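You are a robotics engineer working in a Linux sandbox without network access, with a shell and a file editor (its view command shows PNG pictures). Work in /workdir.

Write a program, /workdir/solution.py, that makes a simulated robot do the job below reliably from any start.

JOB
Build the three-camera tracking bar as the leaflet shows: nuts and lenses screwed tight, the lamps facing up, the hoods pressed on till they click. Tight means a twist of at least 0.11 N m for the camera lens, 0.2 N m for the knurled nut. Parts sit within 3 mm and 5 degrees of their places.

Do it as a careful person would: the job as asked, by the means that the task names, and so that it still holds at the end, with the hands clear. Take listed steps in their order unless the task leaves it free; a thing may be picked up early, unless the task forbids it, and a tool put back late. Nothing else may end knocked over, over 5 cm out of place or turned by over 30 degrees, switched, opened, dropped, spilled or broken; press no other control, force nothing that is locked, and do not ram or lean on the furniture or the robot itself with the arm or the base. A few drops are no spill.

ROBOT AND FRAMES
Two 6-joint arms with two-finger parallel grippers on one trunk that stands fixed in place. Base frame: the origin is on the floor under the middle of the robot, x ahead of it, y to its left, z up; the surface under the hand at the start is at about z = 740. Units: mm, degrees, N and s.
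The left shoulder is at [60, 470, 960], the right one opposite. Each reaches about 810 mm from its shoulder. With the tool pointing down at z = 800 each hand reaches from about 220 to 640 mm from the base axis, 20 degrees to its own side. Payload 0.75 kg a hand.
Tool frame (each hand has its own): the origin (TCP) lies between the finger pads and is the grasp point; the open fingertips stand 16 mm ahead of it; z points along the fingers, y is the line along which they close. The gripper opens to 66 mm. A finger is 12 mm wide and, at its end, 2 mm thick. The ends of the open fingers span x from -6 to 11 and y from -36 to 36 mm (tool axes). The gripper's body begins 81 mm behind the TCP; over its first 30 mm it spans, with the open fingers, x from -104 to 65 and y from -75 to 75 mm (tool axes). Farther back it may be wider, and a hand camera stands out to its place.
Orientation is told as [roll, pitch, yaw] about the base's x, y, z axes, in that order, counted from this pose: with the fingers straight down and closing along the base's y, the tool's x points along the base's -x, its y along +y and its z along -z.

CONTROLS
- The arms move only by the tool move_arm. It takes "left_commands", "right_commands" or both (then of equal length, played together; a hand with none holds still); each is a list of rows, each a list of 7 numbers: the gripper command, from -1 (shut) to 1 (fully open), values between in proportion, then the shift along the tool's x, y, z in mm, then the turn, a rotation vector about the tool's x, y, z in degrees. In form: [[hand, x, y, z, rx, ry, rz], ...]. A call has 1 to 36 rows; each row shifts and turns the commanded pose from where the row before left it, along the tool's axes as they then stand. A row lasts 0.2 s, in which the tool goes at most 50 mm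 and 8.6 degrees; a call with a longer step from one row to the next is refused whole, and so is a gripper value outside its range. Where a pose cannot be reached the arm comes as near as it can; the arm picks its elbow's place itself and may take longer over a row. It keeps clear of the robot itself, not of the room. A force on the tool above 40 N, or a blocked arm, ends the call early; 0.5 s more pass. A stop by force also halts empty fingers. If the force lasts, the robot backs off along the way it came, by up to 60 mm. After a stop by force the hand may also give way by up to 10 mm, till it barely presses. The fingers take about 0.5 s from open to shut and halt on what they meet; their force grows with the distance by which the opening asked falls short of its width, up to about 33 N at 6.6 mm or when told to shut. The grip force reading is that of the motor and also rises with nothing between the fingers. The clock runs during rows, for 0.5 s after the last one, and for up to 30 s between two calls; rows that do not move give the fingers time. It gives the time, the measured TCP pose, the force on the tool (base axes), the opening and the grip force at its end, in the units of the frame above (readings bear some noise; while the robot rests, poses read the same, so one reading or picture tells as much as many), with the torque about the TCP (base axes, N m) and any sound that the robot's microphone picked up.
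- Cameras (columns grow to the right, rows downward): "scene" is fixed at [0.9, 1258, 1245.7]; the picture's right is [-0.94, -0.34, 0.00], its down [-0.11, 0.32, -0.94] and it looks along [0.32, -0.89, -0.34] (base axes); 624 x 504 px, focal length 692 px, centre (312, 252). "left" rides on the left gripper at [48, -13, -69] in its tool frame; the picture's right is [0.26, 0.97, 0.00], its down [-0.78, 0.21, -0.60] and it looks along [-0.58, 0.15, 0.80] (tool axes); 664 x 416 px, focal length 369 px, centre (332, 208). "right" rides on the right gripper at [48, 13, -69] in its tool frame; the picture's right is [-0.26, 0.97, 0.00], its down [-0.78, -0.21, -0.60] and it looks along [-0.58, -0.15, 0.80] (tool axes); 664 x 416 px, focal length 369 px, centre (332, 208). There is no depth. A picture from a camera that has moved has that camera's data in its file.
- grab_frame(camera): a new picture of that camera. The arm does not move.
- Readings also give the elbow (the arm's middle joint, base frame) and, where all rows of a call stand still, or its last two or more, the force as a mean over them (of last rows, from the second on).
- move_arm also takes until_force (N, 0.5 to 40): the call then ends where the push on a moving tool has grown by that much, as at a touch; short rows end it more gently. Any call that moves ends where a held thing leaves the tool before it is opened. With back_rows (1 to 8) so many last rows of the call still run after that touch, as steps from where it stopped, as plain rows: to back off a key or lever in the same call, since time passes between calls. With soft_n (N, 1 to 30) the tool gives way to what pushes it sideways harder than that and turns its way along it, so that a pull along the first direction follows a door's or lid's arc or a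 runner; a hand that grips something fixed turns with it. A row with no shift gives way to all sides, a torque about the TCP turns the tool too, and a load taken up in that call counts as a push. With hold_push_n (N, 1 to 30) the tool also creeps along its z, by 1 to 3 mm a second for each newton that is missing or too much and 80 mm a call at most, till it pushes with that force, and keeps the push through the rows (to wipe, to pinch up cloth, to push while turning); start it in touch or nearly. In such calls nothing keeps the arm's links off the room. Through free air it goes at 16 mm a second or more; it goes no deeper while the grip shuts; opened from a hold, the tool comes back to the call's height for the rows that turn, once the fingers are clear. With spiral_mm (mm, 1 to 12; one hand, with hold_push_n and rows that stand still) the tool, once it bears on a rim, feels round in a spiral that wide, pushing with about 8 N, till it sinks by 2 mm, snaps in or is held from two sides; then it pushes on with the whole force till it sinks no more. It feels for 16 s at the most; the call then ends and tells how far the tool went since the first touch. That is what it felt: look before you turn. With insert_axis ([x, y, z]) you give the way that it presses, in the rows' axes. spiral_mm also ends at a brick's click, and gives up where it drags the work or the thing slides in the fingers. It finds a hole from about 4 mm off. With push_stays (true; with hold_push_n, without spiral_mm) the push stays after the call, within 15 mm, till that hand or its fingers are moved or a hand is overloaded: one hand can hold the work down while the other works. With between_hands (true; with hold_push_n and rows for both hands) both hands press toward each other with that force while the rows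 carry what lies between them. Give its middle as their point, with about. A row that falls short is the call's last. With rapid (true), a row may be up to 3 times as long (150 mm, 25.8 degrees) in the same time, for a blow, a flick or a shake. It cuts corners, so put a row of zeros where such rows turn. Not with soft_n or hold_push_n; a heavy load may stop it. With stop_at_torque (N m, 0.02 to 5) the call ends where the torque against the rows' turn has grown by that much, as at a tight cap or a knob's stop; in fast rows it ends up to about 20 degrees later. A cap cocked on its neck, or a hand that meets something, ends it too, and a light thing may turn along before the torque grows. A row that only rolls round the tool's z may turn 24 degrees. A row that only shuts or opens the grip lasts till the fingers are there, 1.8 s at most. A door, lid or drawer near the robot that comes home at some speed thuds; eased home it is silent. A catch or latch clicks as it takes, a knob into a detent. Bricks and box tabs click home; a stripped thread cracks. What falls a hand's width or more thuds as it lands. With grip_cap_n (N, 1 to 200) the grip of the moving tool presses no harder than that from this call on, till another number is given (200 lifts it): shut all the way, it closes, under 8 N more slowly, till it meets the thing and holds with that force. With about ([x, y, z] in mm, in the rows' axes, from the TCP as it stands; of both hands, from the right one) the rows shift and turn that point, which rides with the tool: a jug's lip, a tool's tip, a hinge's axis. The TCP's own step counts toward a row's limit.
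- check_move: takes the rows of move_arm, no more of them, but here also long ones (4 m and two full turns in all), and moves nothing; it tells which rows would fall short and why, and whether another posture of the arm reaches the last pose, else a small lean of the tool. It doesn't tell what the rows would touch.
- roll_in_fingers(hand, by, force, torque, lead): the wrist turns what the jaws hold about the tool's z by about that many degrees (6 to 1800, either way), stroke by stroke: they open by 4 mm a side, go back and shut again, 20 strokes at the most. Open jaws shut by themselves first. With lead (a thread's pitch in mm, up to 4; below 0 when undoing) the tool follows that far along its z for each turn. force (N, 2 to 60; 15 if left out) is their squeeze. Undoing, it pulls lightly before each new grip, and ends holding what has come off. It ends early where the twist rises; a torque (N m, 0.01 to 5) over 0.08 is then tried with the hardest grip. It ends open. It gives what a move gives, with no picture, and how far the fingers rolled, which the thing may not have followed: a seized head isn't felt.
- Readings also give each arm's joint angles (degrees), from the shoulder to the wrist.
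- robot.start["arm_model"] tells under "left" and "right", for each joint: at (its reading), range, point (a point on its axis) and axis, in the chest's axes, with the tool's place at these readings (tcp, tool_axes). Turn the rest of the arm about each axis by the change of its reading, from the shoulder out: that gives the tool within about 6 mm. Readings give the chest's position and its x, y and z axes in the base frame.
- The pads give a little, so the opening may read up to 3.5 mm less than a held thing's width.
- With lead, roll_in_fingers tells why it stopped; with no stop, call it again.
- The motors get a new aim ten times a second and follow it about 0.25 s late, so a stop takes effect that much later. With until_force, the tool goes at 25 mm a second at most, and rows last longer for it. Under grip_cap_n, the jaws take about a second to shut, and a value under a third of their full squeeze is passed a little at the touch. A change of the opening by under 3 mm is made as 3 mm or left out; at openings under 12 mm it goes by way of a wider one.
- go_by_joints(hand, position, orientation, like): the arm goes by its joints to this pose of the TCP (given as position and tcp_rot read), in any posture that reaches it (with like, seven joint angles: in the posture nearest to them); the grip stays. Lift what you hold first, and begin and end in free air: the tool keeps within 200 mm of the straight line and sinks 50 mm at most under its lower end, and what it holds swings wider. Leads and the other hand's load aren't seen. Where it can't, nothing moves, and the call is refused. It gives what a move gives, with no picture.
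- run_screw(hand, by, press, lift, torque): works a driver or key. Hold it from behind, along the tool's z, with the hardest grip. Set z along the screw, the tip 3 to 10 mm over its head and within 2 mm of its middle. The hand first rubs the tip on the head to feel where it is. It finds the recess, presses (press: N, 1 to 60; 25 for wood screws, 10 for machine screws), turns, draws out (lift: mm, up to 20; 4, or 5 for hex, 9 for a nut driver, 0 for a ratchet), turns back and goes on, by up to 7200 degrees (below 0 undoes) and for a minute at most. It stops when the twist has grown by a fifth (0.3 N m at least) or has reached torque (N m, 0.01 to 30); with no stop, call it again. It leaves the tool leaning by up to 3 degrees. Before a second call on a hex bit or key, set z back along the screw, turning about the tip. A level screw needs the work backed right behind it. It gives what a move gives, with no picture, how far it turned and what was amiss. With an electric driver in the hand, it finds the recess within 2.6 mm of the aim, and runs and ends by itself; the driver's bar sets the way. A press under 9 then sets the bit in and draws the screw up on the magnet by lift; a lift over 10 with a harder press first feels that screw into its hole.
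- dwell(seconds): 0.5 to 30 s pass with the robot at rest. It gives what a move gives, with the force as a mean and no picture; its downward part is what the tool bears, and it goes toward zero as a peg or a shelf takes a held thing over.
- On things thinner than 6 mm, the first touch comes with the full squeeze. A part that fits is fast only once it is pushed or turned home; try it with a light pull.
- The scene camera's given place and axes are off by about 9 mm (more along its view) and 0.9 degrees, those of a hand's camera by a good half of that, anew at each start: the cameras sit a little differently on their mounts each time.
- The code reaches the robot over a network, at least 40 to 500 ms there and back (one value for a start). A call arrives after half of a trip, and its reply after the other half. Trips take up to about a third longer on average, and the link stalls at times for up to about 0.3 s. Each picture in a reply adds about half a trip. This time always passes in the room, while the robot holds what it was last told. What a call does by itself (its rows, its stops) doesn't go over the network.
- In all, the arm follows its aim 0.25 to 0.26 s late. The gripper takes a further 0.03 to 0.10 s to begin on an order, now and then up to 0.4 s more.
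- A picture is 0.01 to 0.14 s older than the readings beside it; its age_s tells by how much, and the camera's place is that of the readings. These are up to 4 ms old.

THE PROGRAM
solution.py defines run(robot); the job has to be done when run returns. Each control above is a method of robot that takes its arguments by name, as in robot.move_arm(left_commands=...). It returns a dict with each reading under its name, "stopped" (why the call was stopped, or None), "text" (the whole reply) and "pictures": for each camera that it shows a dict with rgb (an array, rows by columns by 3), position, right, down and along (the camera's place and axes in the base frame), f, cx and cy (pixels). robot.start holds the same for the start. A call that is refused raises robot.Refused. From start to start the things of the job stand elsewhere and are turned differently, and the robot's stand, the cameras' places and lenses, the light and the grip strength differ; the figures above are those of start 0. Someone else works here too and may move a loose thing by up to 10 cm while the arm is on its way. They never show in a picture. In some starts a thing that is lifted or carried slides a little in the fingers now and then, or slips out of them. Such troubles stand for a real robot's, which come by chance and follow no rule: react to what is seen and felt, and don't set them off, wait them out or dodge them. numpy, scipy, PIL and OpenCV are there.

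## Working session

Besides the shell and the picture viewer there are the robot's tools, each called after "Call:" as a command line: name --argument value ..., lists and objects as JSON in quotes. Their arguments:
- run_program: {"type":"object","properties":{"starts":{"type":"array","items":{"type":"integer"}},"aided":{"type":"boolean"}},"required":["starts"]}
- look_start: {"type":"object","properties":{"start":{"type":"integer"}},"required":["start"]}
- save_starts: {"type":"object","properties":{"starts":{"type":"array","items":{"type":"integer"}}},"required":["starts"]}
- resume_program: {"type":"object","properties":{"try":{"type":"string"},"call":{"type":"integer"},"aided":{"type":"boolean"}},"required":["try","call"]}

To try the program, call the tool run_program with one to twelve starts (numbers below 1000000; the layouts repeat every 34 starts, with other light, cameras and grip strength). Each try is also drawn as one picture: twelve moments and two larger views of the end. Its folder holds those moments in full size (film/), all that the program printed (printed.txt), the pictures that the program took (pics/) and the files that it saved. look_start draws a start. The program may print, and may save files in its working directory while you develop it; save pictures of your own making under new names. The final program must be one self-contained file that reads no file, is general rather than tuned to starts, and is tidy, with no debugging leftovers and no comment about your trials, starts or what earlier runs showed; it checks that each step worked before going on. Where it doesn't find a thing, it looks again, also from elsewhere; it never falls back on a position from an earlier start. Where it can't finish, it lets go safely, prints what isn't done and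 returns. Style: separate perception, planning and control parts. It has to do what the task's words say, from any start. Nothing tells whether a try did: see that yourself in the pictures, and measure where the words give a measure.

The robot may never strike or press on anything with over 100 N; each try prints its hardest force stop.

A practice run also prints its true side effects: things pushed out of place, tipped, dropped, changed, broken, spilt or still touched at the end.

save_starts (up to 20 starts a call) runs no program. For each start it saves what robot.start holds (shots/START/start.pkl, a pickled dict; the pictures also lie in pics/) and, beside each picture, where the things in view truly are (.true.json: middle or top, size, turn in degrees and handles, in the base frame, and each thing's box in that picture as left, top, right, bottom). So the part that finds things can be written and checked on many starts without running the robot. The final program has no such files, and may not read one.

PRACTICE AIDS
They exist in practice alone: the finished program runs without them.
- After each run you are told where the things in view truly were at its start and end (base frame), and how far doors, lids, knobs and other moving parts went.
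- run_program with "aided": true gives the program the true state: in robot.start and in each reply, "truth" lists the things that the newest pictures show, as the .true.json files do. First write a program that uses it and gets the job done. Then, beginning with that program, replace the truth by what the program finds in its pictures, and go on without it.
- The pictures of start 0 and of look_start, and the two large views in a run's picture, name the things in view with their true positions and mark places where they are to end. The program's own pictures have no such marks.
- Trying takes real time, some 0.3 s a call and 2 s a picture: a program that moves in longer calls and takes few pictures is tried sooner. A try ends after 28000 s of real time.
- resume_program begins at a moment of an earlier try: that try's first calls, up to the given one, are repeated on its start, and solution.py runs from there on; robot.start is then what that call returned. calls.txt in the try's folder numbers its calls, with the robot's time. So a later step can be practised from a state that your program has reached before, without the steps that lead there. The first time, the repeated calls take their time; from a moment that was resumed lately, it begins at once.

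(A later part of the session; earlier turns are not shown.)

```bash
cd /workdir && cat src/f_world.py src/h_arm.py
```

```text
from e_finding import *
import copy
# ======================================================================================
# Perception: what is where on the table
# ======================================================================================


class Thing:
    """A part, or the bar as built so far, where it was last seen; fresh if in the newest picture."""

    def __init__(self, kind, pose, seen_from=np.inf):
        self.kind, self.shape, self.pose, self.seen_from = kind, kind.shape, pose, seen_from
        self.original, self.fresh = self, True

    @property
    def middle(self):
        return carry(self.pose, self.kind.height / 2 * Z)

    @property
    def tilt(self):
        return angle_between(self.pose[:3, 2], Z)

    @property
    def lying(self):
        return 45 < self.tilt < 135

    @property
    def radius(self):
        """Of the patch of table that it covers."""
        return np.hypot(self.kind.width, self.kind.height if self.lying else self.kind.width * (self.kind.period > 0)) / 2

    def levelled(self):
        """Its pose, turned about its middle into the nearest way of resting."""
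        axis = self.pose[:3, 2]
        rest = axis * (1, 1, 0) if self.lying else Z * np.sign(axis[2])
        return frame(turn_between(axis, rest) @ self.pose[:3, :3], self.middle) @ shift(z=-self.kind.height / 2)

    def distance(self, points):
        return self.shape.distance(carry(inverse(self.pose), points))

    def at(self, pose):
        """The same thing, imagined at another pose."""
        twin = copy.copy(self)
        twin.pose = pose
        return twin


class World:
    """The bar, the loose parts and how well each bit of the table has been searched."""

    CELLS = np.array([(x, y, TABLE + 15) for x in range(260, 780, 20) for y in range(-620, 621, 20)])

    def __init__(self):
        self.bar = Thing(CHASSIS, None)
        self.bar.shape = chassis_shape()
        self.parts, self.fitted = [], []
        self.unsearched = np.ones(len(self.CELLS))
        self.nearest_x = np.inf

    @property
    def things(self):
        return ([] if self.bar.pose is None else [self.bar]) + self.parts

    def loose(self, kind):
        return [part for part in self.parts if part.kind is kind]

    def fitted_count(self, kind):
        return sum(slot.kind is kind for slot in self.fitted)

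    def missing(self):
        """The kinds of which not all parts are accounted for."""
        return [CHASSIS] * (self.bar.pose is None) + [kind for kind in (COVER, *SMALL_KINDS)
                                                      if len(self.loose(kind)) + self.fitted_count(kind) < kind.count]

    def fit(self, part, slot):
        """The part now belongs to the bar."""
        self.parts.remove(part)
        self.fitted.append(slot)
        self.bar.shape.include(part.shape, slot.x, slot.seat)

    def lose(self, thing):
        """The thing is not where it was; it is likeliest to be found near there."""
        self.unsearched = np.maximum(self.unsearched, 0.05 + 3 * np.exp(
            -(np.linalg.norm(self.CELLS[:, :2] - thing.middle[:2], axis=1) / 130) ** 2))
        if thing is self.bar:
            thing.pose = None
        else:
            self.parts.remove(thing.original)

    def in_front(self, picture, thing):
        """The shapes and poses of the things that may hide this one."""
        line = np.linspace(thing.middle, picture.pose[:3, 3], 20)
        return [(other.shape, other.pose) for other in self.things
                if other is not thing and (thing.kind.long or other.distance(line).min() < 40)]

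    def notice(self, picture, held=None):
        """Takes in a picture: checks the things that it should show, and looks for others."""
        wanted = picture.free.copy()
        for thing in self.things:
            if thing is held or self.confirm(picture, thing):
                wanted &= ~outline(picture, thing.shape, thing.pose, 4)
        hiders = [(thing.shape, thing.pose) for thing in self.things]
        if self.bar.pose is None:
            colour, height = (slate, 35) if self.fitted_count(COVER) else (red, 12)
            fit = find_long(picture, self.bar.shape, colour, height, wanted, hiders)
            if fit:
                self.bar.pose, self.bar.seen_from, self.bar.fresh = fit.pose, fit.distance, True
                wanted &= ~outline(picture, self.bar.shape, fit.pose, 4)
        for kind in (COVER, *SMALL_KINDS):
            if self.fitted_count(kind) == kind.count:
                continue
            hiders = [(thing.shape, thing.pose) for thing in self.things if thing.kind.long or thing is held]
            fits = ([find_long(picture, kind.shape, slate, 22, wanted, hiders)] if kind is COVER
                    else find_small(picture, kind, wanted, hiders))
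            for fit in filter(None, fits):
                self.add(Thing(kind, fit.pose, fit.distance), held)
                wanted &= ~outline(picture, kind.shape, fit.pose, 4)
        self.unsearched[self.in_view(picture, picture.pose)] *= 0.2

    def add(self, new, held):
        for old in list(self.parts):
            overlap = np.linalg.norm(old.middle - new.middle) < (old.kind.width + new.kind.width) / 2.5
            if old is not held and (overlap or old.kind is new.kind is COVER):
                self.parts.remove(old)
        self.parts.append(new)
        self.nearest_x = min(self.nearest_x, new.middle[0])

    def confirm(self, picture, thing):
        """Measures a thing anew if it is in view. False if the picture doesn't bear its pose out."""
        long, thing.fresh = thing.kind.long, False
        guess, hiders = thing.levelled(), self.in_front(picture, thing)
        back = inverse(picture.pose)
        edges = Edges(picture, thing.shape, back @ guess, [(shape, back @ pose) for shape, pose in hiders])
        if (len(edges.points) < 25 if long else edges.share < 0.45) or thing.distance(picture.pose[None, :3, 3]) > 480:
            return True
        if thing is self.bar:
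            guess[2, 3] = TABLE
        guesses = [guess]
        if thing.lying:
            guesses.append(guess @ frame(turn_about(Y, 180), thing.kind.height * Z))
        doubt = spread((4, 4, 2), (0.4, 0.4, 1.5 if long else 6))
        fit = max((sight(picture, thing.shape, guess, doubt, slide=slide, hidden_by=hiders)
                   for guess in guesses for slide in (0, 12)),
                  key=lambda fit: fit.support - 0.008 * np.linalg.norm(thing.at(fit.pose).middle - thing.middle))
        if fit.support > GOOD_SUPPORT:
            if fit.distance < max(250, thing.seen_from):
                thing.pose, thing.seen_from, thing.fresh = fit.pose, fit.distance, True
            return True
        pixels = outline(picture, thing.shape, thing.pose) & picture.free
        for shape, pose in hiders:
            pixels &= ~outline(picture, shape, pose, 3)
        if long and fit.support < 0.45 and fit.count > 100 or pixels.sum() > 100 and thing.kind.colour(picture)[pixels].mean() < 0.12:
            self.lose(thing)
        return False

    def in_view(self, picture, camera):
        """Which cells a picture like this one shows well, taken with the camera at that pose."""
        seen = carry(inverse(camera), self.CELLS)
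        distance, pixels = np.linalg.norm(seen, axis=1), picture.pixels(seen).clip(-99, 9999)
        shown = (distance < 470) & (camera[2, 3] - TABLE > 0.55 * distance)
        for step in ((20, 0), (-20, 0), (0, 20), (0, -20)):
            shown &= picture.usable(pixels + step)
        return shown
from g_plan import *
# ======================================================================================
# Control: the arms
# ======================================================================================

ROW_SHIFT, ROW_TURN, ROW_ROLL, ROWS_PER_CALL = 46.0, 8.0, 23.9, 36
FRICTION_BAND = np.radians([0.33, 0.62, 0.36, 0.08, 0.03, 0.1])       # how far each joint trails its aim
STIFFNESS = np.degrees([1200, 3600, 3300, 1200, 1200, 500])           # of each joint, N mm per radian
FULL_GRIP = 200
SHOULDER = 1                 # of the joints
SIDEWAYS = [0, 1, 5]         # of a six-vector: what leaves the height and the tilt alone


class Setback(Exception):
    """A step did not go as planned; the job looks again and tries anew."""


def eased(length):
    """Fractions of a way that takes length rows at full speed, with a gentle start and end."""
    count = max(2, int(np.ceil(length)) + 3)
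    speeds = np.minimum(np.minimum(np.arange(count) + 1.0, np.arange(count, 0, -1) - 0.5) / 2.5, 1.0)
    return np.cumsum(speeds) / speeds.sum()


def rows_between(a, b, speed=ROW_SHIFT, swing=ROW_TURN):
    step = step_of(inverse(a) @ b)
    return max(np.linalg.norm(step[:3]) / speed, np.degrees(np.linalg.norm(step[3:])) / swing)


class Arm:
    """One arm with its hand and camera. Poses are true poses: the calibration is applied here.

    A joint only moves once its aim leads it by more than its friction band, so every move is
    planned as a path of joint angles, one for each row, and each joint's aim is put ahead by that band.
    """

    def __init__(self, rig, side):
        start = rig.robot.start
        self.rig, self.side, self.sign = rig, side, 1 if side == "left" else -1
        self.chain = Chain(start["arm_model"][side], frame(np.transpose(start["chest axes"]), start["chest position"]))
        self.read(start)
        mount = inverse(self.chain.pose(self.joints)) @ camera_pose(start["pictures"][side])
        self.calibration = Calibration(self.chain, mount)
        self.aim, self.grip = self.joints, FULL_OPENING
        self.load, self.held = None, None        # the part carried, and its pose in the tool frame

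    def read(self, reply):
        told = frame(orientation(*reply[self.side + "_tcp_rot"]), reply[self.side + "_position"])
        self.joints = self.chain.nearest(told, self.chain.angles(reply[self.side + "_joint angles"]))
        self.opening = reply[self.side + "_opening"]
        self.twist = -told[:3, 2] @ reply[self.side + "_moment"]

    @property
    def pose(self):
        return self.calibration.tool(self.joints)

    @property
    def other(self):
        return self.rig.arms[self.sign > 0]

    @property
    def focus(self):
        """The point of the tool frame that has to be exact: the foot of the part carried, else the TCP."""
        return self.held[:3, 3] if self.load else np.zeros(3)

    @property
    def jacobian(self):
        """How the joints move the focus and turn the tool."""
        pose, jacobian = self.chain.pose_and_jacobian(self.joints + self.calibration.offsets)
        jacobian[:3] += np.cross(jacobian[3:].T, pose[:3, :3] @ self.focus).T
        return jacobian

    def gap(self, goal):
        """The shift of the focus and the turn, in the base's axes, that take the tool to a pose."""
        now = self.pose
        return np.r_[carry(goal, self.focus) - carry(now, self.focus), rotvec_of(goal[:3, :3] @ now[:3, :3].T)]

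    def posture(self, pose):
        joints = self.chain.posture(pose)
        return None if joints is None else joints - self.calibration.offsets

    def joints_for(self, pose, near):
        return self.chain.nearest(pose, near + self.calibration.offsets) - self.calibration.offsets

    def look(self):
        shot = self.rig.robot.grab_frame(camera=self.side)["pictures"][self.side]
        self.joints = self.chain.nearest(camera_pose(shot) @ inverse(self.calibration.given_mount), self.joints)
        hulls = [hull for arm in self.rig.arms for hull in finger_hulls(arm.pose, arm.opening)]
        return Picture(shot, self.pose @ self.calibration.mount, hulls + [carry(self.other.pose, HAND_HULL)])

    # Paths and rows

    def line(self, joints, goal, speed=ROW_SHIFT, swing=ROW_TURN):
        path, start = [joints], self.calibration.tool(joints)
        for part in eased(rows_between(start, goal, speed, swing)):
            path.append(self.joints_for(between(start, goal, part), path[-1]))
        return path[1:]

    def arc(self, start, goal):
        marks = [self.chain.pose(joints) for joints in np.linspace(start, goal, 9)]
        length = 8 * max(rows_between(a, b) for a, b in zip(marks, marks[1:]))
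        return [start + part * (goal - start) for part in eased(length)]

    def aims(self, path):
        """The aims that draw the joints along a path against their friction."""
        lead, passed, aims = np.clip(self.aim - self.joints, -FRICTION_BAND, FRICTION_BAND), self.joints, []
        for joints in path:
            moves = np.abs(joints - passed) > np.radians(0.03)
            lead = np.where(moves, np.sign(joints - passed) * FRICTION_BAND, lead)
            passed = np.where(moves, joints, passed)
            aims.append(joints + lead)
        return aims

    def play(self, aims, **options):
        steps, before = [], self.chain.pose(self.aim)
        for aim in aims:
            pose = self.chain.pose(aim)
            marks = [between(before, pose, part) for part in np.linspace(0, 1, int(rows_between(before, pose, 49, 8.5)) + 2)]
            steps += [step_of(inverse(a) @ b) for a, b in zip(marks, marks[1:])]
            before = pose
        stopped = self.send([(*step[:3], *np.degrees(step[3:])) for step in steps], aims[-1], **options)
        if stopped:
            raise Setback(stopped)

    def send(self, steps, aim, **options):
        """Sends the steps that lead to this aim, and returns why they were stopped, if they were."""
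        rows = np.c_[np.full(len(steps), 2 * self.grip / FULL_OPENING - 1), steps].tolist()
        for first in range(0, len(rows), ROWS_PER_CALL):
            stopped = self.rig.move(**{self.side + "_commands": rows[first:first + ROWS_PER_CALL]}, **options)
            if stopped:
                self.aim = self.joints
                return stopped
        self.aim = aim
        return None

    def follow(self, path, free=True):
        """Goes along a path. In free air no joint then is farther from its aim than its band."""
        self.play(self.aims(path + path[-1:]))
        if free:
            self.aim = self.joints + np.clip(self.aim - self.joints, -FRICTION_BAND, FRICTION_BAND)

    # Moves

    def glide(self, goal, speed=ROW_SHIFT, swing=ROW_TURN, free=True):
        self.follow(self.line(self.joints, goal, speed, swing), free)

    def wrist_step(self, x, y, yaw):
        """The turn of the wrist's joints that shifts the tool sideways and turns it about the vertical."""
        return np.r_[np.zeros(3), np.linalg.lstsq(self.jacobian[SIDEWAYS, 3:], (x, y, yaw), rcond=None)[0]]

    def settle(self, goal, within=0.5, tries=5):
        """Brings the tool to a nearby pose. The big joints move in jerks, so the wrist does the last bit."""
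        for _ in range(tries):
            gap, jacobian = self.gap(goal), self.jacobian
            step = self.wrist_step(*gap[SIDEWAYS])
            left = gap - jacobian @ step
            if abs(left[2]) > 2.5 or np.linalg.norm(left[3:]) > np.radians(1.1):
                step = self.joints_for(goal, self.joints) - self.joints
            elif np.linalg.norm(gap[:2]) < within and abs(gap[5]) < np.radians(0.7 * within):
                return
            length = rows_between(self.pose, self.calibration.tool(self.joints + 0.85 * step), 5, 2) - 1
            self.follow([self.joints + 0.85 * part * step for part in eased(length)])

    def sink(self, goal, stride, force):
        """Lowers the tool to a pose under it by the shoulder alone, while the wrist keeps it over that pose.

        It stops where it is held up with about that force. True if it has got there.
        """
        for _ in range(30):
            gap, jacobian = self.gap(goal), self.jacobian
            lever, lead = -jacobian[2, SHOULDER], self.aim[SHOULDER] - self.joints[SHOULDER]
            push = max(0.0, lead - FRICTION_BAND[SHOULDER]) * STIFFNESS[SHOULDER] / lever
            if gap[2] > -1 or push > force:
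                break
            step = np.eye(6)[SHOULDER] * min(stride if push < 2 else 3, 0.5 - gap[2]) / lever
            step += self.wrist_step(*(gap - jacobian @ step * (0.7 if push < 2 else 0.3))[SIDEWAYS])
            aim = self.joints + step + np.sign(step) * FRICTION_BAND - push * jacobian[2] / STIFFNESS
            self.ease_to(aim, 3 + int(stride / 5))
        return self.gap(goal)[2] > -2

    def ease_to(self, aim, rows):
        self.play([self.aim + part * (aim - self.aim) for part in np.arange(1, rows + 1) / rows])

    def pressing_aim(self, force):
        """The aim at which the tool, held up where it is, pushes straight down with that force."""
        torques = -force * self.jacobian[2]
        return self.joints + torques / STIFFNESS + FRICTION_BAND * np.clip(torques / (60 * force), -1, 1)

    def press(self, force):
        self.ease_to(self.pressing_aim(force), 5)

    def wiggle(self, goal, force, radius, lever):
        """Presses and feels round the place over a pose for a hole, turning to and fro by as much at that lever."""
        aim = self.pressing_aim(force) + self.wrist_step(*self.gap(goal)[SIDEWAYS].clip(-3, 3))
        angles = np.linspace(0, 4 * np.pi, 17)
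        sizes = radius * np.minimum(1, np.minimum(angles, angles[::-1]) / 1.5)
        self.play([aim + size * self.wrist_step(np.cos(angle), np.sin(angle), np.sin(2.5 * angle) / lever)
                   for angle, size in zip(angles, sizes)])

    def relax(self):
        """Takes the push off the tool."""
        self.play([(self.aim + self.joints) / 2, self.joints])

    def roll_to(self, angle, rate=ROW_ROLL, **options):
        """Turns the last joint to this angle in degrees; screwing in lowers it. True if it was stopped."""
        by = np.degrees(self.aim[5]) - angle
        count = int(abs(by) / rate) + 1
        steps = [(0, 0, 0, 0, 0, by / count)] * count + [(0,) * 6]
        return bool(self.send(steps, np.r_[self.aim[:5], np.radians(angle)], **options))

    def open_to(self, opening):
        self.grip = min(opening, FULL_OPENING)
        self.play([self.aim] * 3)

    def close(self, force=FULL_GRIP):
        self.grip = 0.0
        self.play([self.aim] * 5, grip_cap_n=force)


class Rig:
    """The robot with both of its arms, and what its microphone has heard."""

    def __init__(self, robot):
        self.robot, self.heard = robot, ""
        self.arms = Arm(self, "left"), Arm(self, "right")

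    def move(self, **arguments):
        try:
            reply = self.robot.move_arm(**arguments)
        except self.robot.Refused as refusal:
            raise Setback(f"a move was refused: {refusal}") from refusal
        for arm in self.arms:
            arm.read(reply)
        self.heard += " ".join(line for line in reply["text"].splitlines() if line.startswith("heard"))
        return reply["stopped"]
```

```bash
cd /workdir && cat src/g_plan.py
```

```text
from f_world import *
# ======================================================================================
# Planning: the leaflet's steps
# ======================================================================================


class Slot:
    """The place of one part on the bar.

    Heights are those of the part's foot over the chassis's: at approach it is clear of everything, at
    entry it meets its counterpart, at landing it rests under a light push, and at seat it is home.
    A part that has to be screwed or pressed home is gripped for it with the TCP at the height grip.
    A threaded one takes so many turns and needs that twist.
    """

    def __init__(self, kind, x, approach, entry, landing, seat, grip=None, turns=0.0, twist=0.0):
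        self.kind, self.x, self.grip, self.turns, self.twist = kind, x, grip, turns, twist
        self.approach, self.entry, self.landing, self.seat = approach, entry, landing, seat

    def pose(self, bar, height=0.0):
        return bar.pose @ shift(self.x, 0, height)

    def tool(self, bar, held, rotation, height):
        """The tool's pose, turned about as given, that has the held part over the slot at this height."""
        goal, period = self.pose(bar, height), self.kind.period
        part = goal[:3, :3].T @ rotation @ held[:3, :3]
        part = turn_between(part[:, 2], Z) @ part
        if period:
            part = turn_about(Z, round(heading(part[:, 0]) / period) * period)
        return goal @ frame(part) @ inverse(held)

    def height_of(self, bar, part):
        return (inverse(self.pose(bar)) @ part.pose)[2, 3]

    def holds(self, bar, part):
        """Whether the part has gone in as far as a push takes it."""
        pose, period = inverse(self.pose(bar)) @ part.pose, self.kind.period
        askew = max(angle_between(pose[:3, 2], Z), abs(wrap(heading(pose[:3, 0]), period)) if period else 0)
        return (part.kind is self.kind and np.linalg.norm(pose[:2, 3]) < 2.6 and askew < (1 if part.kind.long else 5)
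                and pose[2, 3] < self.landing + 2.6)


def leaflet():
    """The slots of each step, in the order of building."""
    return [[Slot(CAMERA, x, 38, 19.7, 11, 11) for x in STATIONS],
            [Slot(COVER, 0, 72, 30, 11, 11)],
            [Slot(NUT, x, 78, 60, 51, 44, grip=67, turns=6.5, twist=0.2) for x in STUDS],
            [Slot(LENS, x, 66, 48, 44, 41, grip=69, turns=3.2, twist=0.11) for x in STATIONS],
            [Slot(RING, x, 93, 75, 45, 44) for x in STATIONS],
            [Slot(HOOD, x, 88, 54, 46, 44, grip=75) for x in STATIONS]]


# ======================================================================================
# Planning: grasps, places, routes and views
# ======================================================================================

FULL_OPENING = 66.0
MAX_STRETCH = 585.0                  # of the arm, from shoulder to wrist
BACK, BACK_SLOPE = 690.0, 0.4        # the leaflet and its carton stand behind this, leaning back
FRONT = 362.0                        # from here on, if not before, the table bears a part
UPRIGHT_SPAN = 581.0                 # how far from the shoulder the hand can stand upright over the bar
LEANS = (0, 10, 20, 30, 40, 50)
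RIGHTING_LEANS = ((-30, 45), (-40, 45), (-20, 45), (45, -30), (45, -40), (45, -20))

# What the long things are dragged by: measures for the fingers, and the pose at the +x end.
POCKET = Kind("pocket", 0, None, None, 41.7, 19.7, 12.5, period=180), frame(turn_about(Z, 90), (160, 0, 0))
WEB = Kind("web", 0, None, None, 30.5, 42, 24, period=180), frame(turn_about(Z, 90), (190, 0, 0))
COVER_END = Kind("cover end", 0, None, None, 57.8, 44, 24, period=180), shift(x=190)


def finger_spheres(opening):
    """Spheres (x, y, z, radius) in the tool frame that stand for the fingers."""
    tips, roots = FINGER_HULLS[0].reshape(2, 4, 3)
    rings = [tips + part * (roots - tips) for part in (0, 0.1, 0.2, 0.35, 0.5, 0.7, 1)]
    points = np.vstack(rings + [(ring + np.roll(ring, 1, 0))[1::2] / 2 for ring in rings] + [FINGER_HULLS[1]])
    points = np.vstack([(points + opening / 2 * Y) * (1, side, 1) for side in (-1, 1)])
    return np.c_[points, np.zeros(len(points))]


def hand_spheres(arm, opening):
    body = itertools.product(np.linspace(-96, 57, 9), np.linspace(-67, 67, 8), (-89, -125), (12,))
    camera = np.r_[carry(arm.calibration.mount, -8 * Z), 20]
    return np.vstack([finger_spheres(opening), list(body), camera, (0, 0, -170, 60), (0, 0, -230, 60)])


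def part_spheres(part, held):
    points = part.shape.points[::2]
    return np.c_[carry(held, points), np.zeros(len(points))]


def view_pose(arm, target, distance, yaw, lean):
    """The tool's pose from which the hand camera sees the target between the fingers."""
    rotation = hand_axes(yaw, lean)
    way = rotation @ unit((-0.33, 0.08 * arm.sign, 0.94))
    return frame(rotation, target - distance * way - rotation @ arm.calibration.mount[:3, 3])


def rest_pose(arm):
    return frame(hand_axes(0), (330, 450 * arm.sign, 930))


def bearing(arm, place):
    return heading(place - arm.chain.shoulder)


def span(arm, places):
    return np.linalg.norm(places[..., :2] - arm.chain.shoulder[:2], axis=-1)


def strain(arm, tool):
    """A cost for poses near the end of the arm's reach, or with the wrist turned far round."""
    away = abs(wrap(heading(tool[:3, 1]) - 90 - bearing(arm, tool[:3, 3])))
    return 0.5 * max(0.0, arm.chain.stretch(tool) - 555) + 0.05 * away


class Grasp:
    """A way to take a thing by a handle (a small part is its own). held is the thing's pose in the tool frame.

    With twist, the fingers meet it askew by that angle, which is good enough for dragging it.
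    """

    def __init__(self, arm, thing, handle, yaw, lean, twist=0.0):
        self.arm, self.thing, self.lean, self.twist, self.width = arm, thing, lean, twist, handle.kind.width
        self.opening = FULL_OPENING if twist else min(FULL_OPENING, self.width + 15)
        rotation, kind = hand_axes(yaw + twist, lean), handle.kind
        height = kind.width if handle.lying else kind.height
        tip = max(3.5, height / 2 - 10) if handle.lying else kind.tip
        position = handle.middle - rotation @ (3.5, 0, 17.2 - min(9, (height - tip) / 2))
        position[2] = handle.middle[2] - height / 2 + tip - (FINGER_HULLS[0][:2] @ rotation.T)[:, 2].min()
        self.origin, self.planned = thing.at(thing.levelled()), frame(rotation, position)
        self.held = inverse(self.planned) @ self.origin.pose
        self.cost = 0.6 * abs(lean) + 2 * abs(twist) + strain(arm, self.planned)

    def tool(self):
        """The tool's pose for the thing as last seen."""
        return self.thing.levelled() @ inverse(self.held)

    def held_from(self, tool):
        """The thing's pose in the tool frame once the fingers have closed on it at this pose."""
        return shift(y=(inverse(self.tool()) @ tool)[1, 3]) @ inverse(tool) @ self.thing.levelled()


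class Move:
    """A grasp, and the tool's pose at the end: the thing is carried there, perhaps into a slot, or dragged."""

    def __init__(self, grasp, tool, slot=None, drags=False):
        self.grasp, self.tool, self.slot, self.drags = grasp, tool, slot, drags


def resting_tool(part, held, rotation, spot):
    """The tool's pose, turned as given, at which the held part touches the table over the spot."""
    pose = frame(rotation) @ held
    lowest = min(carry(pose, body.corners())[:, 2].min() for body, _ in part.shape.solids)
    middle = part.at(pose).middle
    return frame(rotation, (spot[0] - middle[0], spot[1] - middle[1], TABLE - min(lowest, pose[2, 3])))


class Planner:
    """Chooses how to take things, where to put them, and the ways between. It moves nothing."""

    def __init__(self, world, arms):
        self.world, self.arms = world, arms
        self.views = []

    # Room and reach

    @property
    def front(self):
        return min(FRONT, self.world.nearest_x)

    def room(self, tool, spheres, but=None, back=BACK):
        """The least gap between the spheres and everything around. Finger tips may come near the table."""
        points, radii = carry(tool, spheres[:, :3]), spheres[:, 3]
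        heights, back = points[:, 2] - TABLE, max(back, tool[0, 3] + 35)
        gaps = [heights + 8 * (radii == 0), (back + BACK_SLOPE * heights - points[:, 0]) * 0.93]
        gaps += [thing.distance(points) for thing in self.world.things
                 if (but is None or thing is not but.original) and thing.distance(tool[None, :3, 3])[0] < 260]
        return (np.min(gaps, axis=0) - radii).min()

    def possible(self, arm, tool, spheres, but=None, margin=4.0):
        return (arm.chain.stretch(tool) <= MAX_STRETCH and self.room(tool, spheres, but) >= margin
                and arm.posture(tool) is not None)

    def lifted(self, arm, tool, spheres, height):
        """The pose above this one that has all spheres that high, drawn in if the arm is too short for it."""
        lowest = (carry(tool, spheres[:, :3])[:, 2] - spheres[:, 3]).min()
        tool = moved(tool, max(0.0, TABLE + height - lowest) * Z)
        return moved(tool, -max(0.0, arm.chain.stretch(tool) - MAX_STRETCH - 10) * level(bearing(arm, tool[:3, 3])))

    def route(self, arm, goal, joints, spheres, but=None):
        """The lowest free way to a goal, as postures: over the start, perhaps a detour, and over the goal."""
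        options, back = [], max(arm.pose[0, 3], goal[0, 3]) + 35
        for detour in ([], [arm.posture(rest_pose(arm))]):
            for height in (95, 125) if self.world.missing() else (45, 70, 95, 125):
                postures = [arm.joints_for(self.lifted(arm, arm.pose, spheres, height), arm.joints), *detour,
                            arm.joints_for(self.lifted(arm, goal, spheres, height), joints)]
                room = np.inf
                for a, b in zip(postures, postures[1:]):
                    weighted = np.abs(b - a) @ (600, 600, 400, 250, 250, 130)
                    for posture in np.linspace(a, b, 2 + int(weighted / 25)):
                        tool = arm.calibration.tool(posture)
                        lowest = carry(tool, spheres[:, :3])[:, 2].min() - TABLE
                        room = min(room, lowest, self.room(tool, spheres, but, max(BACK, back)))
                if room > 12:
                    return postures
                options.append((room, postures))
        return max(options, key=lambda option: option[0])[1]

    # Grasps

    def grasps(self, part, leans=LEANS, twists=(0,), arms=None, facing=None):
        """The best free grasp for each arm and lean, cheapest first."""
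        if part.lying:
            yaws = heading(part.pose[:3, 2]) + np.array([0, 180])
        else:
            yaws = heading(part.pose[:3, 0]) + np.arange(0, 360, part.kind.period or 15)
            twists = twists if part.kind.period == 90 else (0,)
        found = []
        for arm, lean in itertools.product(arms or self.arms, leans):
            if span(arm, part.middle) < MAX_STRETCH + 10 + WRIST_TO_TCP * np.sin(np.radians(abs(lean))):
                found += self.first_free([Grasp(arm, part, part, yaw, lean, twist) for twist in twists
                                          for yaw in (yaws if facing is None else [facing(lean)])])
        return sorted(found, key=lambda grasp: grasp.cost)

    def first_free(self, grasps):
        for margin in (9.0, 4.0):
            for grasp in sorted(grasps, key=lambda grasp: grasp.cost):
                if self.possible(grasp.arm, grasp.planned, hand_spheres(grasp.arm, grasp.opening), grasp.thing, margin):
                    grasp.cost += 3 * (9 - margin)
                    return [grasp]
        return []

    # Moves of one part

    def fitting(self, part, slot):
        """Takes an upright part straight to its slot."""
        bar = self.world.bar
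        if part.tilt > 45:
            return None
        for grasp in self.grasps(part, (20, 30) if part.kind.long else LEANS[:3]):
            arm, spheres = grasp.arm, hand_spheres(grasp.arm, grasp.opening)
            yaws = [-90 * arm.sign] if part.kind.long else range(-180, 180, part.kind.period or 15)
            tools = [slot.tool(bar, grasp.held, hand_axes(yaw, grasp.lean), slot.landing) for yaw in yaws]
            for tool in sorted(tools, key=lambda tool: strain(arm, tool) + 0.1 * abs(wrap(heading(tool[:3, 1]) - 90))):
                if (self.possible(arm, tool, spheres[spheres[:, 2] < 8], part, 3.0)
                        and arm.chain.stretch(moved(tool, (slot.approach - slot.landing) * Z)) < MAX_STRETCH + 10):
                    return Move(grasp, tool, slot)
        return None

    def righting_ways(self, part):
        """To stand a lying part up, the hand leans one way to take it and the other way to set it down."""
        top, ways = heading(part.pose[:3, 2]), []
        for before, after in RIGHTING_LEANS if part.lying else ():
            for grasp in self.grasps(part, (before,), facing=lambda lean: top + 180 * (lean > 0)):
                grasp.cost += 2.0 * abs(75 - abs(after - before)) - 0.6 * abs(before) + 20 * (before > 0)
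                ways.append((grasp, after))
        return ways

    def moving(self, part, server, **wishes):
        """Sets a part down elsewhere: upright if that can be done, else resting as it does now."""
        return (self.best_move(part, self.righting_ways(part), server, **wishes)
                or self.best_move(part, [(grasp, grasp.lean) for grasp in self.grasps(part)], server, **wishes)
                or self.pulling(part))

    def pulling(self, part):
        """Drags a part that can't be taken squarely a little way toward the arm."""
        for grasp in self.grasps(part, twists=(-40, -28, -15, 15, 28, 40)):
            for length, away in itertools.product((60, 40, 25), (0, 30, -30, 60, -60)):
                goal = moved(grasp.origin.pose, -length * level(bearing(grasp.arm, part.middle) + away))
                if self.can_drag(grasp, goal) and all(self.is_free(twin, 6) for twin in self.sweep(part, goal)[1:]):
                    return Move(grasp, goal @ inverse(grasp.held), drags=True)
        return None

    def best_move(self, part, ways, server, then=None, keep_off=(), aside=False):
        """The cheapest of the ways (a grasp and the lean at the end) to a free spot that suits the arm server.

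        then tells whether the part would stand well there; aside prefers spots away from the middle.
        """
        spots = np.array([(x, y, TABLE + 8) for x in np.arange(self.front, 620, 15)
                          for y in range(-460, 461, 20)])
        others = [thing for thing in self.world.things if thing is not part.original] + list(keep_off)
        gaps = np.min([thing.distance(spots) for thing in others], axis=0) - part.radius
        reach = span(server, spots)
        ways_gone = np.linalg.norm(spots - part.middle, axis=1)
        costs = (1.2 * np.maximum(0, 45 - gaps) + 0.6 * np.maximum(0, reach - 550) + 0.3 * np.maximum(0, 330 - reach)
                 + 0.04 * ways_gone
                 + 0.3 * aside * np.maximum(0, 320 - np.abs(spots[:, 1])))
        options = []
        for grasp, lean in ways:
            near = span(grasp.arm, spots) < MAX_STRETCH - 5 + WRIST_TO_TCP * np.sin(np.radians(abs(lean)))
            cost = costs + grasp.cost + 0.4 * np.maximum(0, span(grasp.arm, spots) - 3.3 * abs(lean) - 555)
            options += [(cost[i], grasp, lean, spots[i]) for i in np.flatnonzero(near & (gaps > 8) & (ways_gone > 60 * aside))]
        fallback = None
        for _, grasp, lean, spot in sorted(options, key=lambda option: option[0])[:120]:
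            for tool in itertools.islice(self.set_downs(grasp, lean, spot), 9 if part.lying else 2):
                result = part.at(part.at(tool @ grasp.held).levelled())
                if self.righting_ways(result) if result.lying else then is None or then(result):
                    return Move(grasp, tool)
                if fallback is None and (result.lying != part.lying or np.linalg.norm(spot - part.middle) > 60):
                    fallback = Move(grasp, tool)
        return fallback

    def set_downs(self, grasp, lean, spot):
        arm, spheres = grasp.arm, hand_spheres(grasp.arm, grasp.opening)
        tools = [resting_tool(grasp.thing, grasp.held, hand_axes(yaw, lean), spot) for yaw in range(0, 360, 20)]
        for tool in sorted(tools, key=lambda tool: strain(arm, tool)):
            if self.possible(arm, tool, spheres, grasp.thing, 8.0):
                yield tool

    def stowing(self, grasp, held):
        """The tool's pose that puts a held part back down, as near as may be to where it came from."""
        part, origin = grasp.thing, grasp.origin
        spots = origin.middle + np.array([(x, y, 0) for x in range(-120, 121, 20) for y in range(-200, 201, 20)])
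        spheres = hand_spheres(grasp.arm, grasp.opening)
        for spot in sorted(spots, key=lambda spot: np.linalg.norm(spot - origin.middle)):
            tool = resting_tool(part, held, origin.pose[:3, :3] @ grasp.held[:3, :3].T, spot)
            if (spot[0] > self.front - 5 and self.is_free(part.at(tool @ held), 12)
                    and self.possible(grasp.arm, tool, spheres, part)):
                return tool
        return origin.pose @ inverse(held)

    def is_free(self, part, margin):
        points = carry(part.pose, part.shape.points)
        return all(thing.distance(points).min() > margin for thing in self.world.things if thing is not part.original)

    def server(self, slot):
        """The arm that can stand upright over a slot."""
        return min(self.arms, key=lambda arm: span(arm, slot.pose(self.world.bar)[:3, 3]))

    def fetching(self, slots):
        """The next move toward filling one of the slots, the hardest first."""
        parts = self.world.loose(slots[0].kind)
        if parts[0].kind is COVER:
            return self.fitting(parts[0], slots[0]) or self.dragging(parts[0], self.cover_goal(parts[0], slots[0]))
        slot = max(slots, key=lambda slot: abs(slot.x) / 100 + min(span(self.server(slot), part.middle) for part in parts))
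        parts.sort(key=lambda part: span(self.server(slot), part.middle))
        for part in parts:
            move = self.fitting(part, slot)
            if move:
                return move
        for part in parts:
            move = self.moving(part, self.server(slot), then=lambda result: self.fitting(result, slot))
            if move:
                return move
        return self.clearing(self.neighbours(parts[0]), parts[:1])

    def neighbours(self, thing):
        others = [part for part in self.world.parts if not part.kind.long and part is not thing]
        return sorted(others, key=lambda part: thing.distance(part.middle[None])[0])[:3]

    def clearing(self, parts, keep_off):
        """A move that takes one of these parts away from those things."""
        for part in parts:
            move = self.moving(part, self.arms[0 if part.middle[1] > 0 else 1], keep_off=keep_off, aside=True)
            if move:
                return move
        return None

    # Dragging the long things

    def sweep(self, thing, goal):
        """The thing at poses along its straight way to the goal."""
        count = 2 + int(np.linalg.norm(goal[:3, 3] - thing.pose[:3, 3]) / 25)
        return [thing.at(between(thing.pose, goal, part)) for part in np.linspace(0, 1, count)]

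    def in_the_way(self, thing, goal):
        sweep, found = self.sweep(thing, goal), []
        for part in self.world.parts:
            gaps = [twin.distance(np.r_[part.middle[:2], TABLE + 8][None])[0] - part.radius for twin in sweep]
            if not part.kind.long and min(gaps) < min(14, gaps[0] - 1):
                found.append(part)
        return found

    def bar_goal(self):
        """Where the bar has to go, or None if it may stay.

        One arm or the other must stand upright over each slot, and parts pass from arm to arm in front of it.
        """
        def suits(pose, spare):
            places = carry(pose, np.outer(STATIONS + STUDS, X))
            return (np.min([span(arm, places) for arm in self.arms], axis=0).max() < UPRIGHT_SPAN - spare
                    and pose[0, 3] > self.front + 70 + spare / 2 and abs(pose[0, 0]) < 0.15)

        bar = self.world.bar
        if suits(bar.pose, 0):
            return None
        goals = [on_table(x, y, 90 * np.sign(bar.pose[1, 0])) for x in range(377, 440, 10) for y in (-120, -40, 40, 120)]
        return min((goal for goal in goals if suits(goal, 8)), key=lambda goal: self.effort(bar, goal))

    def effort(self, thing, goal):
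        return np.linalg.norm(goal[:3, 3] - thing.pose[:3, 3]) + 150 * len(self.in_the_way(thing, goal))

    def cover_goal(self, cover, slot):
        """The nearest place behind the bar from which the cover can be fitted."""
        goals = [on_table(self.world.bar.pose[0, 3] + x, y, 90 * np.sign(cover.pose[1, 0]))
                 for x in range(90, 171, 20) for y in range(-240, 241, 20)]
        goals = [goal for goal in goals if min(span(arm, goal[:3, 3]) for arm in self.arms) < MAX_STRETCH + 50]
        goals.sort(key=lambda goal: self.effort(cover, goal))
        return next((goal for goal in goals if self.fitting(cover.at(goal), slot)), goals[0])

    def can_drag(self, grasp, goal):
        spheres = hand_spheres(grasp.arm, grasp.opening)
        return all(self.possible(grasp.arm, twin.pose @ inverse(grasp.held), spheres, grasp.thing)
                   for twin in self.sweep(grasp.thing, goal))

    def dragging(self, thing, goal):
        """Clears the way of a long thing, or if it is clear, drags it by one end, all or half of the way."""
        blockers = self.in_the_way(thing, goal)
        kind, offset = WEB if thing.kind is COVER else COVER_END if self.world.fitted_count(COVER) else POCKET
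        handles = [Thing(kind, thing.levelled() @ frame(turn_about(Z, end)) @ offset) for end in (0, 180)]
        grasps = [Grasp(arm, thing, handle, heading(handle.pose[:3, 0]) + facing, lean)
                  for handle in handles for arm in self.arms for facing in (0, 180) for lean in LEANS]
        for share in () if blockers else (1.0, 0.5):
            end = between(thing.pose, moved(goal, (thing.pose[2, 3] - TABLE) * Z), share)
            for grasp in sorted(grasps, key=lambda grasp: grasp.cost):
                if self.can_drag(grasp, end):
                    return Move(grasp, end @ inverse(grasp.held), drags=True)
        return self.clearing(blockers or self.neighbours(thing), self.sweep(thing, goal))

    # Views

    def calibration_view(self, arm, middle, number):
        """One of a few unlike views of the chassis, leaning out as far as it takes to reach it."""
        aside, distance, yaw, lean = ((60, 380, -10, 5), (90, 230, -45, 0), (130, 200, 15, 0), (110, 300, -20, -15),
                                      (40, 400, -50, 30))[number]
        for extra in range(0, 45, 3):
            tool = view_pose(arm, middle + arm.sign * (aside + extra) * Y, distance, arm.sign * yaw, lean + extra)
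            if self.possible(arm, tool, hand_spheres(arm, FULL_OPENING), margin=20):
                return tool
        return None

    def watching_view(self, arm):
        """A view of the arm's own half of the bar, out of the way of the other hand over its middle."""
        target = self.world.bar.pose[:3, 3] + (0, 90 * arm.sign, 35)
        for yaw, lean in itertools.product((40, 25, 55), (20, 30, 10)):
            tool = view_pose(arm, target, 230, -arm.sign * yaw, lean)
            if self.possible(arm, tool, hand_spheres(arm, FULL_OPENING), margin=15):
                break
        return tool

    def list_views(self, arm, picture):
        """Lists where this arm can look from and which cells it then sees, given one of its pictures."""
        for x, y, away, lean in itertools.product((320, 430, 540, 660), (-30, 120, 270, 410, 540), (-30, 30), (-15, 5, 25)):
            target = np.array([x, arm.sign * y, TABLE + 10])
            tool = view_pose(arm, target, 300, bearing(arm, target) + away, lean)
            if tool[0, 3] < 560 and arm.chain.stretch(tool) < MAX_STRETCH and arm.posture(tool) is not None:
                self.views.append((arm, tool, self.world.in_view(picture, tool @ arm.calibration.mount)))

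    def best_view(self, weights):
        """The arm and pose that show most of the cells that weigh most. A view just taken counts less."""
        def worth(view):
            arm, tool, cells = view
            way = np.linalg.norm(tool[:3, 3] - arm.pose[:3, 3])
            return weights[cells].sum() * (0.3 if way < 30 else 1 / (1 + way / 2000))
        return max((view for view in self.views if not view[0].load), key=worth)[:2]
```

```bash
cd /workdir && cat src/i_skills.py src/j_job.py
```

```text
from h_arm import *
# ======================================================================================
# Control: handling the parts, checked by sight and touch
# ======================================================================================

STAND_OFF = 45.0         # how far the hand stays back to look at a thing
STROKE = 160.0           # of the wrist, either way, when screwing


class Skills:
    def __init__(self, rig, world, planner):
        self.rig, self.world, self.planner = rig, world, planner
        self.grasp = None            # of the part that is carried

    # Seeing

    @property
    def holder(self):
        return next((arm for arm in self.rig.arms if arm.load), None)

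    def look(self, arm, *needed):
        """Brings the world up to date from a picture, which has to show the needed things."""
        self.check_load()
        picture, holder = arm.look(), self.holder
        load = holder and holder.load
        if load:
            load.pose = holder.pose @ holder.held
            if holder is arm or load in needed:
                self.measure_load(holder, picture, 0.6 if holder is arm else 3)
        self.world.notice(picture, load)
        for thing in needed:
            if not (thing.fresh and thing in self.world.things):
                if thing in self.world.things and thing is not load:
                    self.world.lose(thing)
                raise Setback(f"the {thing.kind.name} is not seen where it should be")

    def measure_load(self, arm, picture, play):
        """Finds how the part sits in the fingers, in which it may have slid or swung; play is the doubt across them."""
        part, tool, fits = arm.load, arm.pose, []
        hiders = self.world.in_front(picture, part)
        for mm, degrees, slide in ((2.5, 5, 0), (6, 15, 10)):
            fits.append(sight(picture, part.shape, part.pose, spread((mm, play, mm), (1, degrees, 1)),
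                              tool[:3, :3], slide, hiders))
            if fits[-1].support > 0.85:
                break
        fit = max(fits, key=lambda fit: fit.support)
        part.fresh = fit.support > GOOD_SUPPORT
        if part.fresh:
            part.pose, arm.held = fit.pose, inverse(tool) @ fit.pose

    def check_load(self):
        arm = self.holder
        if arm and arm.opening < self.grasp.width - 8:
            part, arm.load = arm.load, None
            self.world.lose(part.at(arm.pose @ arm.held))
            raise Setback(f"the {part.kind.name} has slipped out of the fingers")

    # Getting about

    def travel(self, arm, goal):
        self.park(arm.other)
        self.go(arm, goal)

    def park(self, arm):
        if np.linalg.norm(arm.pose[:3, 3] - rest_pose(arm)[:3, 3]) > 40:
            self.go(arm, rest_pose(arm))

    def go(self, arm, goal):
        joints = arm.posture(goal)
        if joints is None:
            raise Setback("a pose is out of reach")
        spheres = hand_spheres(arm, arm.opening if arm.load else max(arm.grip, arm.opening))
        if arm.load:
            spheres = np.vstack([spheres, part_spheres(arm.load, arm.held)])
        postures = self.planner.route(arm, goal, joints, spheres, arm.load)
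        path = arm.line(arm.joints, arm.calibration.tool(postures[0])) if (postures[0] != arm.joints).any() else []
        for start, end in zip(postures, postures[1:]):
            path += arm.arc(start, end)
        if rows_between(arm.calibration.tool(path[-1]), goal) > 0.02:
            path += arm.line(path[-1], goal, speed=25)
        arm.follow(path)
        self.check_load()

    def view(self, arm, tool):
        arm.grip = FULL_OPENING
        self.travel(arm, tool)
        self.look(arm)

    # Taking and leaving

    def take(self, grasp):
        """Closes the fingers on a thing, and returns its pose in the tool frame."""
        arm, planned, name = grasp.arm, grasp.planned, grasp.thing.kind.name
        arm.grip = min(FULL_OPENING, grasp.opening + 10)
        self.travel(arm, planned @ shift(z=-STAND_OFF))
        self.look(arm, grasp.thing)
        tool = grasp.tool()
        if (rows_between(planned, tool, 20, 15) > 1 or arm.chain.stretch(tool) > MAX_STRETCH + 10
                or self.planner.room(tool, hand_spheres(arm, grasp.opening), grasp.thing) < 1):
            raise Setback(f"the {name} lies otherwise than planned for")
        arm.grip = grasp.opening
        path = arm.line(arm.joints, tool @ shift(z=8 - STAND_OFF), speed=10)
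        arm.follow(path + arm.line(path[-1], tool, speed=10))
        arm.settle(tool, 1.2, 4)
        held = grasp.held_from(arm.pose)
        arm.close()
        if not -5 < arm.opening - grasp.width < 3 + abs(grasp.twist) / 2:
            self.let_go(arm)
            raise Setback(f"the fingers did not close on the {name} as they should")
        return held

    def make(self, move):
        grasp, arm = move.grasp, move.grasp.arm
        held = self.take(grasp)
        if move.drags:
            return self.drag(arm, grasp.thing, held, move.tool @ grasp.held)
        arm.load, arm.held, self.grasp = grasp.thing, held, grasp
        if move.slot:
            return self.insert(arm, move.slot, move.tool[:3, :3])
        return self.put_down(arm, move.tool)

    def let_go(self, arm):
        arm.relax()
        arm.open_to(max(arm.opening + 16, 46))
        if arm.load:
            arm.load.pose, arm.load = arm.pose @ arm.held, None
        arm.glide(arm.pose @ shift(z=-STAND_OFF), speed=20)

    def put_down(self, arm, tool):
        """Sets the part on the table under this pose, where a light push also lays it flat."""
        part = arm.load
        spot = part.at(tool @ arm.held).middle
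        self.travel(arm, moved(tool, 25 * Z))
        self.look(arm)
        tool = resting_tool(part, arm.held, tool[:3, :3], spot)
        if not self.planner.is_free(part.at(tool @ arm.held), 3):
            raise Setback(f"the place for the {part.kind.name} is not free")
        arm.glide(tool, speed=5, free=False)
        arm.press(3)
        self.let_go(arm)
        part.pose = part.kind.resting(part.middle, heading(part.pose[:3, 2]), 90) if part.lying else part.levelled()
        self.look(arm, part)

    def drag(self, arm, thing, held, goal):
        arm.glide(goal @ inverse(held), speed=12, swing=1.5, free=False)
        thing.pose = arm.pose @ held
        self.let_go(arm)
        self.look(arm, thing)

    # Fitting

    def insert(self, arm, slot, rotation):
        """Brings the part over its slot by sight, lowers it in, and lets go once it is seen to be in.

        The cover hides the chassis from the hand that holds it, so the other hand watches.
        """
        part, bar, watcher = arm.load, self.world.bar, arm

        def tool(height):
            return slot.tool(bar, arm.held, rotation, height)

        if part.kind.long:
            watcher = arm.other
            self.go(watcher, self.planner.watching_view(watcher))
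            self.look(watcher, bar)
        self.go(arm, tool(slot.approach))
        for _ in range(4):
            self.align(arm, watcher, slot, tool)
            self.lower(arm, slot, tool)
            self.look(watcher, bar, part)
            if slot.holds(bar, part):
                self.let_go(arm)
                return self.look(watcher, bar, part)
            arm.relax()
            arm.glide(moved(arm.pose, max(8, slot.entry + 14 - slot.height_of(bar, part)) * Z), speed=6)
        raise Setback(f"the {part.kind.name} does not go in")

    def align(self, arm, watcher, slot, tool):
        """Brings the part to a little over its entry, till a picture shows it there."""
        part, bar = arm.load, self.world.bar
        spheres = hand_spheres(arm, self.grasp.opening)
        for attempt in range(4):
            self.look(watcher, bar, part)
            goal = tool(slot.entry + 7)
            if arm.posture(goal) is None or self.planner.room(tool(slot.landing), spheres[spheres[:, 2] < 8], part) < 0:
                raise Setback(f"the {part.kind.name} sits too askew in the fingers")
            gap = np.abs(carry(goal @ arm.held, part.shape.points) - carry(part.pose, part.shape.points)).max(0)
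            if attempt and gap[:2].max() < 1.5 and gap[2] < 5:
                return
            arm.settle(goal, 0.8)

    def lower(self, arm, slot, tool):
        """Lowers the part, in short strides past its entry and then to its landing, and wiggles it if it is held up."""
        for height, stride in ((max(slot.entry - 4, slot.landing), 3), (slot.landing, 10)):
            radii = [1.5, 2.5]
            while not arm.sink(tool(height), stride, 4):
                if not radii:
                    return
                arm.wiggle(tool(height), 3, radii.pop(0), 200 if arm.load.kind.long else 40)
        arm.press(4)

    def fasten(self, part, slot):
        """Screws or presses home a part that rests in its slot, with the hand upright over it."""
        arm, bar = self.planner.server(slot), self.world.bar
        over = slot.pose(bar, slot.grip + 35)[:3, 3]
        arm.grip = min(FULL_OPENING, part.kind.width + 20)
        self.travel(arm, frame(hand_axes(bearing(arm, over)), over))
        self.look(arm, bar, part)
        if not slot.holds(bar, part):
            raise Setback(f"the {part.kind.name} does not rest in its place")
        arm.glide(self.upright_over(arm, part, slot), speed=8)
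        if slot.turns:
            self.screw(arm, part, slot)
        else:
            self.click(arm, part, slot)
        self.let_go(arm)
        part.pose = moved(part.pose, (slot.seat - slot.height_of(bar, part)) * Z)
        self.look(arm, bar, part)
        if slot.height_of(bar, part) > slot.seat + 2.5:
            raise Setback(f"the {part.kind.name} is not home")

    def upright_over(self, arm, part, slot):
        rotation = arm.pose[:3, :3]
        return frame(turn_between(rotation[:, 2], -Z) @ rotation,
                     (*part.middle[:2], slot.pose(self.world.bar, slot.grip)[2, 3]))

    def click(self, arm, part, slot):
        arm.settle(self.upright_over(arm, part, slot), 0.7, 3)
        arm.close()
        for force in (8, 15, 21, 27, 32):
            if "snap" in self.rig.heard or "click" in self.rig.heard:
                return
            arm.press(force)
        if "snap" not in self.rig.heard:
            raise Setback(f"the {part.kind.name} did not click")

    def screw(self, arm, part, slot):
        """Runs the part down in light strokes till it binds, then tightens it."""
        opening, strokes, bound = arm.grip, int(slot.turns * 180 / STROKE) + 1, False
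        for stroke in range(strokes + 5):
            arm.roll_to(STROKE)
            if bound or stroke % 3 == 0:
                self.look(arm, self.world.bar, part)
            arm.settle(self.upright_over(arm, part, slot), 0.7, 3)
            if bound or stroke > strokes:
                if self.tighten(arm, slot):
                    return
            else:
                arm.close(20)
            arm.press(3)
            bound = arm.roll_to(-STROKE, 16, stop_at_torque=0.12)
            arm.relax()
            arm.open_to(opening)
        raise Setback(f"the {part.kind.name} does not get tight")

    def tighten(self, arm, slot):
        """Turns on with the hardest grip, in small steps. True once the twist is well over what is asked.

        The wrist's own friction changes with its angle, so the same steps are first made with the hand open.
        """
        angles, idle, twists = STROKE - np.arange(4, 33, 4), [], []
        for angle in angles:
            arm.roll_to(angle)
            idle.append(arm.twist)
        arm.roll_to(STROKE)
        arm.close()
        arm.press(4)
        for angle, friction in zip(angles, idle):
            arm.roll_to(angle)
            twists.append(arm.twist - friction)
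            if len(twists) > 1 and min(twists[-2:]) > 1.6 * slot.twist:
                return True
        return np.sort(twists)[-4:].mean() > 1.15 * slot.twist

    def recover(self, arm):
        """Gets a hand clear after a setback. A part that it carries stays in it."""
        if arm.load:
            self.check_load()
            arm.relax()
        elif arm.grip == 0:
            self.let_go(arm)
from i_skills import *
# ======================================================================================
# The job
# ======================================================================================

PATIENCE = 30            # views without finding anything new
MOVES_PER_SLOT = 24


class Stuck(Exception):
    """The job can't be finished."""


class Job:
    def __init__(self, robot):
        self.rig, self.world = Rig(robot), World()
        self.planner = Planner(self.world, self.rig.arms)
        self.skills = Skills(self.rig, self.world, self.planner)
        self.steps, self.views_left = leaflet(), PATIENCE

    def open_slots(self, slots):
        return [slot for slot in slots if slot not in self.world.fitted]

    def calibrate(self):
        """Learns each arm's errors from its finger tips and from unlike views of the chassis."""
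        calibrations, kept = [arm.calibration for arm in self.rig.arms], []
        middle, place = None, 0
        for arm in self.rig.arms:
            calibration = arm.calibration
            for number in range(15):
                if number >= 5 and len(calibration.sightings) >= 4:
                    break
                guess = np.array([490, (0, 180, -180)[number % 3], TABLE + 10])
                tool = self.planner.calibration_view(arm, guess if middle is None else middle,
                                                     number % 5 if calibration.sightings else 4 * (number % 2))
                if tool is None:
                    continue
                self.skills.travel(arm, tool)
                picture = arm.look()
                if len(calibration.finger_fits) < 3:
                    calibration.finger_fits += filter(None, [find_fingers(picture, calibration.given_mount, arm.opening)])
                    calibrate([calibration])
                    picture.free = ~picture.placed(arm.pose @ calibration.mount).covered(finger_hulls(arm.pose, arm.opening), 5)
                fit = find_chassis(picture)
                if fit and fit.count > 250:
                    seen = (picture.pose @ fit.pose)[:3, 3] + 10 * Z
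                    place += bool(calibration.sightings and np.linalg.norm(seen - middle) > 30)
                    calibration.sightings.append((arm.joints, fit, place))
                    calibrate([calibration])
                    middle = (arm.pose @ calibration.mount @ fit.pose)[:3, 3] + 10 * Z
                kept.append((calibration, arm.joints, picture))
            if not (calibration.sightings and calibration.finger_fits):
                raise Stuck(f"the {arm.side} camera finds no chassis")
            self.planner.list_views(arm, picture)
        calibrate(calibrations)
        for calibration, joints, picture in kept:
            self.world.notice(picture.placed(calibration.tool(joints) @ calibration.mount))

    def build(self):
        for slots in self.steps:
            moves = 0
            while self.open_slots(slots):
                try:
                    moves += self.advance(self.open_slots(slots))
                except Setback as setback:
                    moves += 1
                    print(f"Trying anew: {setback}.")
                    self.recover()
                if moves > MOVES_PER_SLOT * (len(slots) + 1):
                    raise Stuck("too many tries")

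    def recover(self):
        for arm in self.rig.arms:
            try:
                self.skills.recover(arm)
            except Setback as setback:
                print(f"While getting the {arm.side} hand clear: {setback}.")

    def advance(self, slots):
        """Does the next thing that the state of the table calls for. Returns the number of moves made."""
        world, planner, skills, kind = self.world, self.planner, self.skills, slots[0].kind
        bar, holder = world.bar, skills.holder
        placed = [(part, slot) for slot in slots for part in world.loose(kind)
                  if bar.pose is not None and slot.holds(bar, part)]
        if holder and bar.pose is not None:
            skills.put_down(holder, planner.stowing(skills.grasp, holder.held))
        elif placed and not placed[0][1].grip:
            self.record(*placed[0])
        elif placed and planner.bar_goal() is None:
            skills.fasten(*placed[0])
            self.record(*placed[0])
        elif world.missing() and self.views_left:
            self.search()
            return 0
        elif bar.pose is None or not world.loose(kind):
            raise Stuck(f"no {'chassis' if bar.pose is None else kind.name} is found")
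        elif (goal := planner.bar_goal()) is not None:
            self.make(planner.dragging(bar, goal))
        else:
            self.make(planner.fetching(slots))
        self.views_left = PATIENCE
        return 1

    def search(self):
        known = len(self.world.things)
        self.views_left -= 1
        self.skills.view(*self.planner.best_view(self.world.unsearched))
        if len(self.world.things) > known:
            self.views_left = max(self.views_left, PATIENCE // 2)

    def record(self, part, slot):
        self.world.fit(part, slot)
        self.rig.heard = ""

    def make(self, move):
        if move is None:
            raise Stuck("no part can be taken as the things lie")
        self.skills.make(move)

    def finish(self):
        """Leaves nothing in the hands, takes them away, and tells what isn't done."""
        for arm in self.rig.arms:
            try:
                if arm.load:
                    self.skills.put_down(arm, self.planner.stowing(self.skills.grasp, arm.held))
                self.skills.park(arm)
            except Setback as setback:
                print(f"While taking the {arm.side} hand away: {setback}.")
        left = [slot.kind.name for slots in self.steps for slot in self.open_slots(slots)]
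        print("Not fitted: " + ", ".join(left) + "." if left else "The tracking bar is built.")


def run(robot):
    job = Job(robot)
    try:
        job.calibrate()
        job.build()
    except (Stuck, Setback) as reason:
        print(f"Giving up: {reason}.")
        job.recover()
    job.finish()
```

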